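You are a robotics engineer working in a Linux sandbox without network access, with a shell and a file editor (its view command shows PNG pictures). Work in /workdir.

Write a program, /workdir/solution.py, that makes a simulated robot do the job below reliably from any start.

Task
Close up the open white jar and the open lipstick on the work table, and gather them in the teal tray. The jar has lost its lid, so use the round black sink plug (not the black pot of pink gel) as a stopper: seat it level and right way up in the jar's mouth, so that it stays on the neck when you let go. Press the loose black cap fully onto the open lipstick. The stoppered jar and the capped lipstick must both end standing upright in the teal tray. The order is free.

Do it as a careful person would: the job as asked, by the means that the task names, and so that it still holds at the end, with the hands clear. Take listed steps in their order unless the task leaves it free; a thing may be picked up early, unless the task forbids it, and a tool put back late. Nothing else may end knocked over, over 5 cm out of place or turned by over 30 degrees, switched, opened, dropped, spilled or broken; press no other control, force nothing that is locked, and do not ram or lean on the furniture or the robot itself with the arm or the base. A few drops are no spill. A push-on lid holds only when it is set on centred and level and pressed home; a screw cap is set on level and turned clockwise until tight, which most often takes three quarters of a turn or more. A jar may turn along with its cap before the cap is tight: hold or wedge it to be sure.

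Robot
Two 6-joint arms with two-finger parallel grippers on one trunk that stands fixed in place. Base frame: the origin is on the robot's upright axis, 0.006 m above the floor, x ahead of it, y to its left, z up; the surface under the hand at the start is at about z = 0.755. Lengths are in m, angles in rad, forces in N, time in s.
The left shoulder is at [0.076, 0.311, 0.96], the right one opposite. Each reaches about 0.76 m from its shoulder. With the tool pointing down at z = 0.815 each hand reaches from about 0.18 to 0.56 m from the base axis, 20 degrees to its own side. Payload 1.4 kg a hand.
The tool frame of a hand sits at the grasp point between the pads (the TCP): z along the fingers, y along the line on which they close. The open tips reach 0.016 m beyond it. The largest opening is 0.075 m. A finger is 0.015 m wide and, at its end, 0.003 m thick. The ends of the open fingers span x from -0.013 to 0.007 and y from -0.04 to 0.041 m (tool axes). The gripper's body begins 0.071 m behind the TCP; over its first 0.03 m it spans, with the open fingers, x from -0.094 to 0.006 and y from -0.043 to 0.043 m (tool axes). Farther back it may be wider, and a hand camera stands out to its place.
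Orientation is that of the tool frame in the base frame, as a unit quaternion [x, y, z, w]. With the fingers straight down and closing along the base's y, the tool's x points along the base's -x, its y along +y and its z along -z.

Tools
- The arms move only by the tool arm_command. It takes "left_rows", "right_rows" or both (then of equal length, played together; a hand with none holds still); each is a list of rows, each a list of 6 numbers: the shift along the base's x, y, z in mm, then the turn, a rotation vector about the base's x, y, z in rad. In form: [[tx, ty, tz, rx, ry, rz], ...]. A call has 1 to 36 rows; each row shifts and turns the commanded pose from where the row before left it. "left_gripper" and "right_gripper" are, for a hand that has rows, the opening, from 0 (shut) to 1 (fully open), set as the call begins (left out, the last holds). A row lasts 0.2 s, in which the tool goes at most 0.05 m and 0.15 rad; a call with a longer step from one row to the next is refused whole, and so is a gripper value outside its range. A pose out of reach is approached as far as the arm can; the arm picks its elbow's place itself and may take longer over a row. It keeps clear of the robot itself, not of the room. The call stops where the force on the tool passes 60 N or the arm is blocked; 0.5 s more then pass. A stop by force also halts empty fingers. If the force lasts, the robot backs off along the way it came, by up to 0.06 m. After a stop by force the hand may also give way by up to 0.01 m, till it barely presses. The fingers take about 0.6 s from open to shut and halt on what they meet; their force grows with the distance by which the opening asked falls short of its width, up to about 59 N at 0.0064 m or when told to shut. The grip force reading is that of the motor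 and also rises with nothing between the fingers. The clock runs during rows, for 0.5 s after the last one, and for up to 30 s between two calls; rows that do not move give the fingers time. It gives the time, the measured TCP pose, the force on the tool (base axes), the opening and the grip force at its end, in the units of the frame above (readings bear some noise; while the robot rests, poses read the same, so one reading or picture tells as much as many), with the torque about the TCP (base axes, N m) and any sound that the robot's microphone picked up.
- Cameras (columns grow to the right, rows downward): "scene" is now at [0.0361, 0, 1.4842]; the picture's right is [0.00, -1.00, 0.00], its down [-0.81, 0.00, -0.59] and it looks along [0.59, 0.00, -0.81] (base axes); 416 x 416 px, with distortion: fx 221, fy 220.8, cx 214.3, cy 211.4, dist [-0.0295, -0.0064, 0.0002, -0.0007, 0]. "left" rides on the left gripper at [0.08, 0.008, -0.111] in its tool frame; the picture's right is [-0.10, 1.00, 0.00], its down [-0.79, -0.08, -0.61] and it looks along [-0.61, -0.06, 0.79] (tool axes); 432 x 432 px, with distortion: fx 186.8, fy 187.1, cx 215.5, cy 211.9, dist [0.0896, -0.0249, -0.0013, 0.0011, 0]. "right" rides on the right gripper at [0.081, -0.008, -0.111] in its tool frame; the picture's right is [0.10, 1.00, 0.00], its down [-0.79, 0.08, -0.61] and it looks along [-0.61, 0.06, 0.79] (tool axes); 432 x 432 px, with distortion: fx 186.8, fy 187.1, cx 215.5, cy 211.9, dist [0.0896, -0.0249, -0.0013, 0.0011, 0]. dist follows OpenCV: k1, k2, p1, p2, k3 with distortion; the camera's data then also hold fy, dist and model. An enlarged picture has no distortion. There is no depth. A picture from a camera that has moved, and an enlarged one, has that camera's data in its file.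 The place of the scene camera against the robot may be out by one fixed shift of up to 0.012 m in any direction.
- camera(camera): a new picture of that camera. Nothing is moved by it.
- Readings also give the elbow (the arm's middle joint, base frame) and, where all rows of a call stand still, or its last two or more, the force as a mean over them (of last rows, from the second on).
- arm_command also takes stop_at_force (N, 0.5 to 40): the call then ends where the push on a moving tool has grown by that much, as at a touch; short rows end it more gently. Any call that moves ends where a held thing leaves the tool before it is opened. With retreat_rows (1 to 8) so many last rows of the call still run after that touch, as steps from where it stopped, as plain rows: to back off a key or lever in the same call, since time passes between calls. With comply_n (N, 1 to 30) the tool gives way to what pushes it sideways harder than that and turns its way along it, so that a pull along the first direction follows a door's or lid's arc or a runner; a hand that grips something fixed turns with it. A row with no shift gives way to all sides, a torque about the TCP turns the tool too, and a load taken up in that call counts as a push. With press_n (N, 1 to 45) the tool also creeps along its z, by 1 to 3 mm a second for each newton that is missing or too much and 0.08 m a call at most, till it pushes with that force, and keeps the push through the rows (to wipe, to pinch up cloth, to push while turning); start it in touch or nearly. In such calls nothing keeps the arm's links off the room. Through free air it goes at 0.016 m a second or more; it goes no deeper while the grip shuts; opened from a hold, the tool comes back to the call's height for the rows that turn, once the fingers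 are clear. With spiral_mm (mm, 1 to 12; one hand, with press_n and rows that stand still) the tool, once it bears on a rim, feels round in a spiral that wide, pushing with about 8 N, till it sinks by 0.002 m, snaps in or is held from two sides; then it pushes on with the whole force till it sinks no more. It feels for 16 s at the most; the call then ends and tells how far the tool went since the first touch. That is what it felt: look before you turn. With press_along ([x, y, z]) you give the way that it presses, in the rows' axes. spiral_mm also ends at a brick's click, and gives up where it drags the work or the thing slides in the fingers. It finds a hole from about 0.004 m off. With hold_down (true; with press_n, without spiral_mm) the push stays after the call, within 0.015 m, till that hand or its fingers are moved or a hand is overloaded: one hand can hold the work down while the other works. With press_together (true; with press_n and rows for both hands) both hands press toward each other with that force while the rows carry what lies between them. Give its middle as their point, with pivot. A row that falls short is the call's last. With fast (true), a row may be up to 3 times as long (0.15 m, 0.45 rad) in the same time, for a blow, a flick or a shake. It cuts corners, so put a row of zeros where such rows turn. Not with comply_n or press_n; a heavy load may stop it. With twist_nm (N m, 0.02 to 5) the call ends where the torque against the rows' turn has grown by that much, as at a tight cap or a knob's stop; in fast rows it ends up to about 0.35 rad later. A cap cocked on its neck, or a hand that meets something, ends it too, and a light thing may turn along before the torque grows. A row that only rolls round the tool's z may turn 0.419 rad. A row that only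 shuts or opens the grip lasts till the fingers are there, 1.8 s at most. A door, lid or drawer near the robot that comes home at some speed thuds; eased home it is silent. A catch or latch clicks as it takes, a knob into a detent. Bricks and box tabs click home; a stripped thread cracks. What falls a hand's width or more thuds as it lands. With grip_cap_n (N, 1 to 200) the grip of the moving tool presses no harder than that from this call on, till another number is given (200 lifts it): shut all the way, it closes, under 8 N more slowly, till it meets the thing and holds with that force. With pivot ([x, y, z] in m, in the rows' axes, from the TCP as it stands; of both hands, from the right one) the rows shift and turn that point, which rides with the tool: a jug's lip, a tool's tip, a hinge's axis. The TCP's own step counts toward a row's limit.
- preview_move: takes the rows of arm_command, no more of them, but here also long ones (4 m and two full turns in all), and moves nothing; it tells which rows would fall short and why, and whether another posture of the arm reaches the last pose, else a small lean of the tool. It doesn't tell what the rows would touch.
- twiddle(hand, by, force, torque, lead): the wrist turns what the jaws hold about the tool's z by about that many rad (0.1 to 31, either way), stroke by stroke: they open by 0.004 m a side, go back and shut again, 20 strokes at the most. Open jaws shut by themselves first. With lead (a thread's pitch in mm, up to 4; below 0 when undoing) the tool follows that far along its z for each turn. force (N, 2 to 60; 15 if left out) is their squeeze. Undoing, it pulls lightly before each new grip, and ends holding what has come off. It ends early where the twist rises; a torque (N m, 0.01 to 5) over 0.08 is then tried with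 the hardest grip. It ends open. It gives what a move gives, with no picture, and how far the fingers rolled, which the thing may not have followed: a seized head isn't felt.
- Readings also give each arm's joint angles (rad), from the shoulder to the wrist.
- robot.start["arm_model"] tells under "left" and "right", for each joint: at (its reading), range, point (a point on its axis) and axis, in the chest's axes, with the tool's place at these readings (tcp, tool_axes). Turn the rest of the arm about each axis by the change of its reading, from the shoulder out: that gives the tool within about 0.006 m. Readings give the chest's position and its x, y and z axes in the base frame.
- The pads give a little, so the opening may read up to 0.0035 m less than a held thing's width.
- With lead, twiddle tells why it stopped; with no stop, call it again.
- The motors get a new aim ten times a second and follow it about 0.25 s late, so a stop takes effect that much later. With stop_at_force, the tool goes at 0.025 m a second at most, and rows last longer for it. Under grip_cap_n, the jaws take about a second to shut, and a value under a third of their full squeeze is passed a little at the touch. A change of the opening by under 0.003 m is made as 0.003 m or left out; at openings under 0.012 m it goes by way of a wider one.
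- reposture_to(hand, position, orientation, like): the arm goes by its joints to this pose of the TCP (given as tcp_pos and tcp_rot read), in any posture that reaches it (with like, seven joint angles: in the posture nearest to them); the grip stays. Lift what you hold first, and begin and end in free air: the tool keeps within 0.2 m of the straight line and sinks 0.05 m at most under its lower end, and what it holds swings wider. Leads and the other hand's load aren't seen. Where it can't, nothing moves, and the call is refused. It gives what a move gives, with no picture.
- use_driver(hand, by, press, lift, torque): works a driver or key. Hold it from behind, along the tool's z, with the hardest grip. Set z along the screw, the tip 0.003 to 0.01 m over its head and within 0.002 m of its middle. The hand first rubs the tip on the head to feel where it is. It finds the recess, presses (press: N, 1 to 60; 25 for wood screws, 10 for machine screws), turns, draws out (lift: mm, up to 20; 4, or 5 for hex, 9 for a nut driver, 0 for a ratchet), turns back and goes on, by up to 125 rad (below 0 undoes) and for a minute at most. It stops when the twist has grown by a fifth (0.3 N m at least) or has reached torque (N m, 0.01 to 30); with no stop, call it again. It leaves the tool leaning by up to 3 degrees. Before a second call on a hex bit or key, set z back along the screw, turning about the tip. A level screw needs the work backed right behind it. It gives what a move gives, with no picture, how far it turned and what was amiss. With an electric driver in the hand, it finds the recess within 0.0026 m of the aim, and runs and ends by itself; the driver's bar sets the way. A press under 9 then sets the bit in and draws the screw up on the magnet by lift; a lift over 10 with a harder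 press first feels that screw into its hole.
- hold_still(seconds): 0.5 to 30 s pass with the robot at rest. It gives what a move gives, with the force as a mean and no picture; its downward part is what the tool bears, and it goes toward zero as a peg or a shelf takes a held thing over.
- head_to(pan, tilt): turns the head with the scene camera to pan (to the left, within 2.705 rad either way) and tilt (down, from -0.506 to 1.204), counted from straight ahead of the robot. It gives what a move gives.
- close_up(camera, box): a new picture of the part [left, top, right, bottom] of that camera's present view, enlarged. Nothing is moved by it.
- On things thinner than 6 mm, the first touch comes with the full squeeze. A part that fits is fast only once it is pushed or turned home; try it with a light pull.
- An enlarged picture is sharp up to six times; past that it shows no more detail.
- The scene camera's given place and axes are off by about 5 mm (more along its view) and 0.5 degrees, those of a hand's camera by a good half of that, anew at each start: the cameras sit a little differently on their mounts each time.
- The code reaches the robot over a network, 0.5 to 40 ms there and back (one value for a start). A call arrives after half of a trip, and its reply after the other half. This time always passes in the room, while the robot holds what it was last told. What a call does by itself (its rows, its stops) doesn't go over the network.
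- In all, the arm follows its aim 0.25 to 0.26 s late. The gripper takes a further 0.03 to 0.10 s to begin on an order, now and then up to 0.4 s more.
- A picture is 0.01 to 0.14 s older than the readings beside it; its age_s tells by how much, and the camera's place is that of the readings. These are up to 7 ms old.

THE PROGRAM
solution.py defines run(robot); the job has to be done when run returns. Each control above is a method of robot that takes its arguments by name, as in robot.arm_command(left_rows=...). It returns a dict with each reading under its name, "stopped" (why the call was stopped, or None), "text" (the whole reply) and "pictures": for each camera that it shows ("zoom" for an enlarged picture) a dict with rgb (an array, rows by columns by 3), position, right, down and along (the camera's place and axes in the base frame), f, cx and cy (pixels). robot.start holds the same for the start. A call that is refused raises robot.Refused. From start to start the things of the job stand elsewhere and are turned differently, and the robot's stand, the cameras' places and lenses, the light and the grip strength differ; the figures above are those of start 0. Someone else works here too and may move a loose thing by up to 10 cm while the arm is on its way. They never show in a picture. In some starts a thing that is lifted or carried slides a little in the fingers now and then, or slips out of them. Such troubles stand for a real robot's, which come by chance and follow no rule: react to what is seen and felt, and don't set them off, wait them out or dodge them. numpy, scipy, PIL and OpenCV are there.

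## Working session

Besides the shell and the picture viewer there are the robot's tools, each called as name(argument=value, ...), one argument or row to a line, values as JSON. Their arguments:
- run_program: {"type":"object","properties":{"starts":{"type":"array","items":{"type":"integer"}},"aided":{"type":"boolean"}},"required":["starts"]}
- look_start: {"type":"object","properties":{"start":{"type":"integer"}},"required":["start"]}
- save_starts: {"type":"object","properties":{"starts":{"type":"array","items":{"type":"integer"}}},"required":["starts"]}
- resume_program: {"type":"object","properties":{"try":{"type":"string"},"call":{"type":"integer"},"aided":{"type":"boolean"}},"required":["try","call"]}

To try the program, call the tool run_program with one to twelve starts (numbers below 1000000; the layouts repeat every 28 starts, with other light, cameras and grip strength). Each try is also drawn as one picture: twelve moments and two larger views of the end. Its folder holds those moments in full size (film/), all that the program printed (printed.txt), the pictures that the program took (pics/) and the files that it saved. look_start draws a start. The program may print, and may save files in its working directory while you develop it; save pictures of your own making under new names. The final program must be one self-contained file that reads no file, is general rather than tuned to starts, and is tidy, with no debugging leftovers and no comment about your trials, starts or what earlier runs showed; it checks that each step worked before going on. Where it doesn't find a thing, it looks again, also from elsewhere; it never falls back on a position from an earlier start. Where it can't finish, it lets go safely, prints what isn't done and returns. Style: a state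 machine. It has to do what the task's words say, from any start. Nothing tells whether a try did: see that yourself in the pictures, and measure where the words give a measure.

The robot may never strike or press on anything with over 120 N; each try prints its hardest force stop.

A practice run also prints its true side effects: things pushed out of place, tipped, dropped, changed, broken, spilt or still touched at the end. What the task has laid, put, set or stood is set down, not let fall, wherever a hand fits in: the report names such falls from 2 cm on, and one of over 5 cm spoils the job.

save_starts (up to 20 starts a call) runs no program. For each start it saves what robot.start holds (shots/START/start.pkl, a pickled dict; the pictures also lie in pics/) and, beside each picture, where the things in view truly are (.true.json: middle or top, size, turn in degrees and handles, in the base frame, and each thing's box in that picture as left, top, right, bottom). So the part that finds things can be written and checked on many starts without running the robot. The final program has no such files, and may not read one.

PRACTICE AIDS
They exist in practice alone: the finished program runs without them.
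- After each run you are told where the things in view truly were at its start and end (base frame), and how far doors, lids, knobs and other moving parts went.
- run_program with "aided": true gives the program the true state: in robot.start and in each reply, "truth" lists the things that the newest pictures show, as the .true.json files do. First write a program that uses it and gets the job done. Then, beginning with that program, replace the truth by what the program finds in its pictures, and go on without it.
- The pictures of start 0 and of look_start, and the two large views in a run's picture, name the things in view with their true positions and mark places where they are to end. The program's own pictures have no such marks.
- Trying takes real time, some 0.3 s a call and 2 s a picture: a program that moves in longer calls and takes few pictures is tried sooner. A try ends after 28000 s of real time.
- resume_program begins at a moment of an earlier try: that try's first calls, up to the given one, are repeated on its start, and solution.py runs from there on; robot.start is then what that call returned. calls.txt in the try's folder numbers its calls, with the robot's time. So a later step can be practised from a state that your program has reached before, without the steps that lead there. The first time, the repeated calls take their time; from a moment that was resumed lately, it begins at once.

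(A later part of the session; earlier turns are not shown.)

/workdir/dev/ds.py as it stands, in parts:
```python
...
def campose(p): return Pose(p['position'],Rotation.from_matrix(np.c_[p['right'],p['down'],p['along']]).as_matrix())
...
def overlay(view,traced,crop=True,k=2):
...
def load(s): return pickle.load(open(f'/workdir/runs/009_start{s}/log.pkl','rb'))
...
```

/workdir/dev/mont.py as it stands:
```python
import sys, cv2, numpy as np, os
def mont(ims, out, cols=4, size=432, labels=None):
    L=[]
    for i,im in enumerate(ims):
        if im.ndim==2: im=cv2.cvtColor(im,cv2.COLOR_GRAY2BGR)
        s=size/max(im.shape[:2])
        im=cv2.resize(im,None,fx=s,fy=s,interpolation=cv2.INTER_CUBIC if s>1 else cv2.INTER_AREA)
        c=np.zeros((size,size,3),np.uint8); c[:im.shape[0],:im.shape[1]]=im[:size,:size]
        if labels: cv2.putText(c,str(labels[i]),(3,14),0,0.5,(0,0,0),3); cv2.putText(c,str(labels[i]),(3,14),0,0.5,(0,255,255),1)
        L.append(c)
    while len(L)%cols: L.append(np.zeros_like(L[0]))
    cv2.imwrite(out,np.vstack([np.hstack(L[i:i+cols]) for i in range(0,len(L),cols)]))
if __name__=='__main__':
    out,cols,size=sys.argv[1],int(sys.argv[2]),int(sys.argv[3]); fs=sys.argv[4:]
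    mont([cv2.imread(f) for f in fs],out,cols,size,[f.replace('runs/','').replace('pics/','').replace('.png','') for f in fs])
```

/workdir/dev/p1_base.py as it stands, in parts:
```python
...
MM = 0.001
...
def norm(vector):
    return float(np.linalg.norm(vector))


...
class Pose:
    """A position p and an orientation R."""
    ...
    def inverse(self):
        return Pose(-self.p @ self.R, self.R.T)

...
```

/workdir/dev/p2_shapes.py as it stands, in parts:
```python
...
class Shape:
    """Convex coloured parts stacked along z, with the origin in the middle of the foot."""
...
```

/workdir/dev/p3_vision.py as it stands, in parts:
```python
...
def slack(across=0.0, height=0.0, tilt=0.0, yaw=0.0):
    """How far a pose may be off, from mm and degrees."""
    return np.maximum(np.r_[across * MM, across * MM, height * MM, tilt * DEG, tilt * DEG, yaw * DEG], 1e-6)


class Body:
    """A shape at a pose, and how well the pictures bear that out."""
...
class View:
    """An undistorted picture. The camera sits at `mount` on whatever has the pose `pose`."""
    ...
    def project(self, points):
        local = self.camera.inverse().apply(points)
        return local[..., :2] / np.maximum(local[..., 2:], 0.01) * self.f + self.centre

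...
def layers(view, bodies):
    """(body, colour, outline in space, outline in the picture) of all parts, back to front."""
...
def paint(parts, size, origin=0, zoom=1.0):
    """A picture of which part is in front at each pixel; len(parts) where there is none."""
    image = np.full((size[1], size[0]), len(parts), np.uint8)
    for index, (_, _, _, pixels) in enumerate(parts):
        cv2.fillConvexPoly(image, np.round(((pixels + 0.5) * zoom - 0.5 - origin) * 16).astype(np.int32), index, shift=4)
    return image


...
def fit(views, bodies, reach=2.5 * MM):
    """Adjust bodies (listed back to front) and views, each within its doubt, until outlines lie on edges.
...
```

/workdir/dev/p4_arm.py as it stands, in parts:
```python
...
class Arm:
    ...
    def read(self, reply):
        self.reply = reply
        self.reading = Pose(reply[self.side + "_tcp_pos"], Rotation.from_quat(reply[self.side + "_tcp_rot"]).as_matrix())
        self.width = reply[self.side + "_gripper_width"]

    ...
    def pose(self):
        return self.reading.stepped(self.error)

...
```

```bash
cd /workdir && export OMP_NUM_THREADS=1 && cat > dev/dims3.py <<'EOF'
import sys,json; sys.path.insert(0,'dev')
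from ds import *
from scipy.optimize import least_squares
cv2.setNumThreads(1)
def fingers(p,w):
    secs=np.reshape(p,(-1,4)); parts=[]
    for sg in (1,-1):
        for ss in (secs[:3],secs[2:]):
            parts.append(('black',np.array([[x,sg*(w*500+y),z] for z,xa,xb,t in ss for x,y in ((xa,0),(xb,0),(xb,t),(xa,t))])*MM))
    return Shape('f',parts,['black'])
MOUNT={}
d=pickle.load(open(f'shots/0/start.pkl','rb'))
for h in ('left','right'):
    MOUNT[h]=Pose(d[h+'_tcp_pos'],Rotation.from_quat(d[h+'_tcp_rot']).as_matrix()).inverse()@campose(d['pictures'][h])
p0=np.array([16,-3,2,1.2, 12,-6,4,3, -2,-16,4,6.4, -34,-36,0,21.6])
D=[];ims=[]
for f in sorted(glob.glob('runs/013_*/log.pkl')):
    L=pickle.load(open(f,'rb'))
    for h in MOUNT:
        V=[(View(l['pic'],Pose(),MOUNT[h],slack()),l['width']) for l in L if l['side']==h]
        for v,w in V:
            b=Body(fingers(p0,w),Pose(),slack(3,3)); fit([v],[b],6*MM); tr=fit([v],[b],2*MM)
            print(f[9:16],h,w,b.pose.p*1000,round(b.match,2),round(b.support,2)); ims.append(overlay(v,tr,False,1))
mont(ims,'/tmp/m.png',6,320)
EOF
python3 dev/dims3.py
```

```text
start0/ left 0.0699 [0.68 2.4  2.28] 0.41 0.43
start0/ left 0.03 [-0.88  2.01 -0.97] 0.6 0.61
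start0/ right 0.0699 [ 3.27 -1.83  7.41] 0.48 0.55
start0/ right 0.03 [ 2.42 -1.65  3.04] 0.65 0.46
start1/ left 0.07 [0.77 0.59 6.62] 0.44 0.42
start1/ left 0.03 [-0.35  0.39  2.48] 0.62 0.51
start1/ right 0.07 [-1.42  1.17  6.53] 0.47 0.59
start1/ right 0.03 [-2.97  1.35  2.3 ] 0.57 0.44
start10 left 0.07 [0.18 0.28 5.19] 0.43 0.43
start10 left 0.03 [-0.98  0.    0.98] 0.61 0.62
start10 right 0.07 [ 2.15  0.39 -1.86] 0.43 0.61
start10 right 0.03 [ 0.77  0.65 -5.6 ] 0.59 0.57
start2/ left 0.0699 [1.72 4.99 5.19] 0.45 0.67
start2/ left 0.03 [0.64 4.86 0.22] 0.51 0.48
start2/ right 0.0699 [ 2.92 -2.99  2.65] 0.44 0.59
start2/ right 0.03 [ 1.55 -2.81 -2.14] 0.61 0.6
start4/ left 0.07 [3.27 0.42 4.99] 0.43 0.4
start4/ left 0.0299 [2.39 0.23 0.4 ] 0.63 0.5
start4/ right 0.07 [ 4.39 -0.56  2.82] 0.33 0.61
start4/ right 0.0299 [ 3.42 -0.5  -2.29] 0.53 0.54
start6/ left 0.07 [-2.03  2.8   4.53] 0.45 0.42
start6/ left 0.03 [-2.7   2.56  0.86] 0.6 0.6
start6/ right 0.07 [-4.64 -0.46  7.93] 0.52 0.61
start6/ right 0.03 [-4.86 -0.25  4.44] 0.61 0.52
```

View /tmp/m.png

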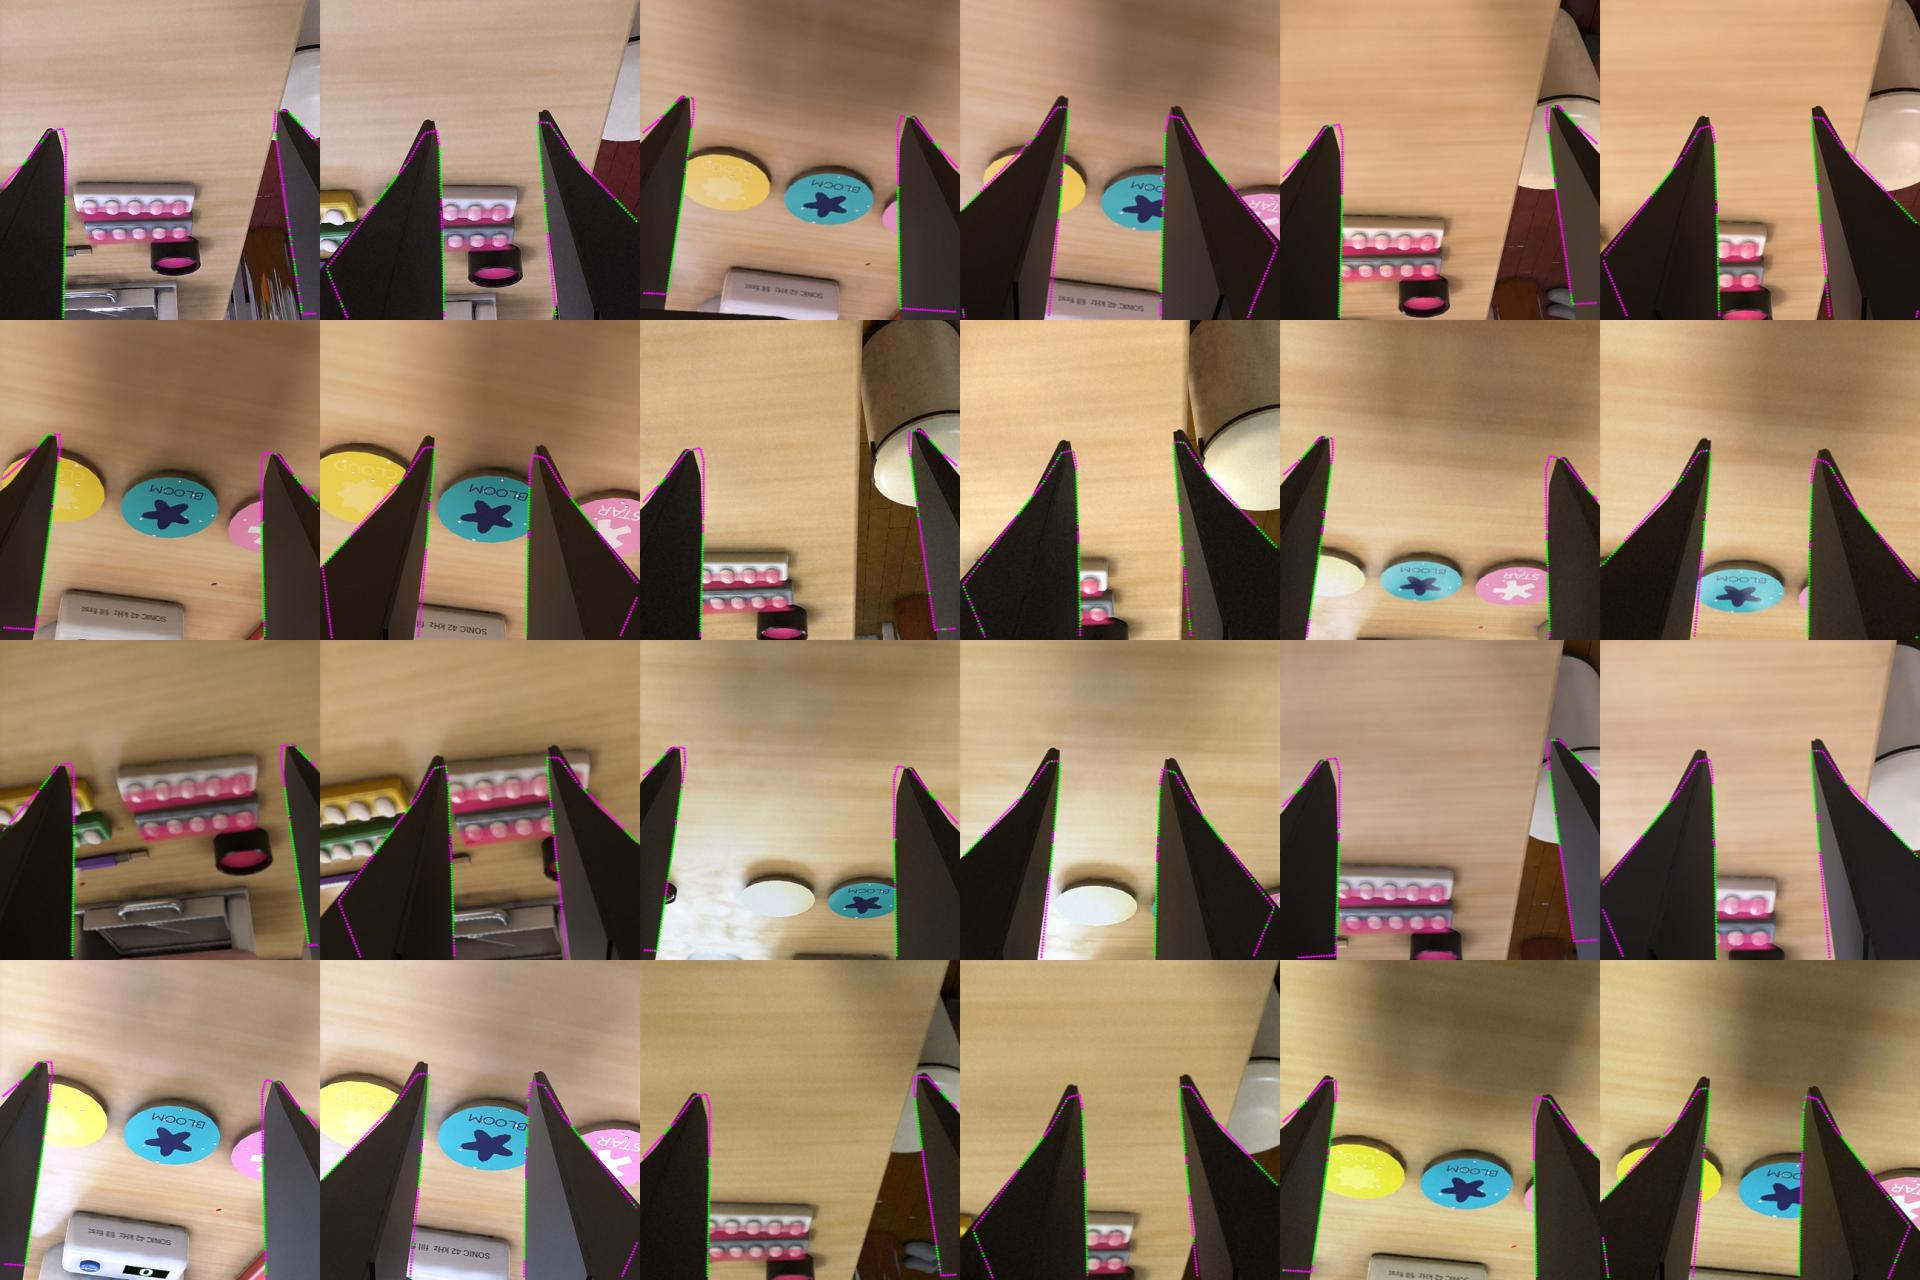

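```bash
cd /workdir && export OMP_NUM_THREADS=1 && python3 - <<'EOF'
src=open('dev/dims3.py').read().split('p0=')[0]+'''
from scipy.optimize._numdiff import approx_derivative
def fingers(p,w):
    tip,mid,base=np.reshape(p[:9],(3,3)),np.reshape(p[9:18],(3,3)),np.reshape(p[18:],(3,3))
    return Shape('f',[('black',(P+[0,w*500,0])*[1,sg,1]*MM) for sg in (1,-1) for P in (np.r_[tip,mid],np.r_[mid,base])],['black'])
p0=np.array([-1,0,16, -1,1.5,16, -9,0,12,   -17,0,-2, 4,0,-2, -3,6.4,-2,   -42,0,-45, 2,0,-45, -6,26,-45.])
free=[0,3,4,6,8,9,15,16,17,18,24,25]
D=[]
for f in sorted(glob.glob('runs/013_*/log.pkl')):
    L=pickle.load(open(f,'rb'))
    for h in MOUNT:
        V=[]
        for l in L:
            if l['side']!=h: continue
            v=View(l['pic'],Pose(),MOUNT[h],slack()); g=cv2.GaussianBlur(v.rgb.max(2),(0,0),.8)
            hi=cv2.dilate(g,np.ones((9,9))); lo=cv2.erode(g,np.ones((9,9)))
            e=cv2.Canny(g.astype(np.uint8),60,150)>0
            e&=(lo<0.5*hi)&(hi>0.6*np.median(g[:150]))
            b=Body(fingers(p0,l['width']),Pose(),slack(3,3)); fit([v],[b],6*MM)
            m=(paint(layers(v,[b]),(432,432))<4).astype(np.uint8); e&=cv2.dilate(m,np.ones((25,25)))>0; e[330:]=0
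            V.append((v,l['width'],np.argwhere(e)[::2,::-1].astype(float)))
        D.append(V)
def sd(v,shape,t,P):
    out=[]
    for _,pts in shape.parts:
        px=v.project(pts+t*MM); h=px[cv2.convexHull(px.astype(np.float32),returnPoints=False)[:,0]]
        s=np.roll(h,-1,0)-h; n=s[:,::-1]*[1,-1]/np.linalg.norm(s,axis=1)[:,None]
        out.append((P@n.T-(h*n).sum(1)).max(1))
    return np.min(out,0)
def res(x):
    p=p0.copy(); p[free]=x[:len(free)]; T=x[len(free):].reshape(-1,3)
    return np.concatenate([sd(v,fingers(p,w),t,P) for V,t in zip(D,T-T.mean(0)) for v,w,P in V]+[T.mean(0),(p-p0)*0.1])
x=np.r_[p0[free],np.zeros(3*len(D))]
for fs in (8,3,1):
    r=least_squares(res,x,loss='cauchy',f_scale=fs,max_nfev=25); x=r.x; print(np.median(np.abs(r.fun)))
p=p0.copy(); p[free]=x[:len(free)]; print(p.reshape(-1,3).round(1).tolist()); T=x[len(free):].reshape(-1,3); T-=T.mean(0); ims=[]
for V,t in zip(D,T):
    o=[]
    for v,w,P in V:
        b=Body(fingers(p,w),Pose(),slack(3,3)); fit([v],[b],6*MM); tr=fit([v],[b],2*MM); o+=[b.pose.p*1000-t,round(b.support,2)]; ims.append(overlay(v,tr,False,1))
    print(t,*o)
mont(ims[:8],'/tmp/m.png',4,400)
'''
open('dev/dims3.py','w').write(src)
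EOF
python3 dev/dims3.py
```

```text
2.11270162314932
0.5441538528775709
0.4623450044776405
[[5.5, 0.0, 16.0], [6.0, 2.6, 16.0], [-5.5, 0.0, 16.1], [-21.0, 0.0, -2.0], [4.0, 0.0, -2.0], [5.5, 7.7, -10.7], [-40.4, 0.0, -45.0], [2.0, 0.0, -45.0], [4.2, 23.3, -45.0]]
[-11.98  -4.55  17.85] [ 12.43   6.6  -20.69] 0.63 [ 12.53   6.61 -21.17] 0.92
[ 3.26 -1.65  1.11] [-0.07 -0.    0.15] 0.84 [ 0.07  0.06 -0.13] 0.77
[0.82 0.39 0.24] [-0.08 -0.02  0.21] 0.69 [ 0.16  0.02 -0.33] 0.87
[-1.5   1.25 -0.25] [-0.05  0.09  0.25] 0.88 [ 0.16 -0.03 -0.33] 0.86
[ 0.44  0.01 -1.36] [-0.02  0.03  0.17] 0.67 [ 0.04 -0.   -0.12] 0.9
[ 2.35  0.57 -8.23] [-0.04  0.04  0.02] 0.89 [ 0.13 -0.01 -0.25] 0.89
[ 1.41  4.85 -1.22] [-0.02  0.03 -0.09] 0.84 [ 0.2  -0.01 -0.54] 0.79
[ 2.92 -2.86 -4.39] [-0.06  0.03  0.47] 0.81 [ 0.08  0.   -0.21] 0.89
[ 3.53  0.26 -2.1 ] [-0.13 -0.04  0.26] 0.63 [ 0.26  0.04 -0.52] 0.85
[ 4.35 -0.51 -3.84] [-0.05  0.09  0.22] 0.83 [ 0.43 -0.05 -0.94] 0.87
[-1.7   2.52 -0.71] [-0.11  0.04  0.14] 0.71 [ 0.23  0.01 -0.36] 0.88
[-3.9  -0.27  2.9 ] [-0.04 -0.    0.19] 0.88 [ 0.12  0.03 -0.17] 0.81
```

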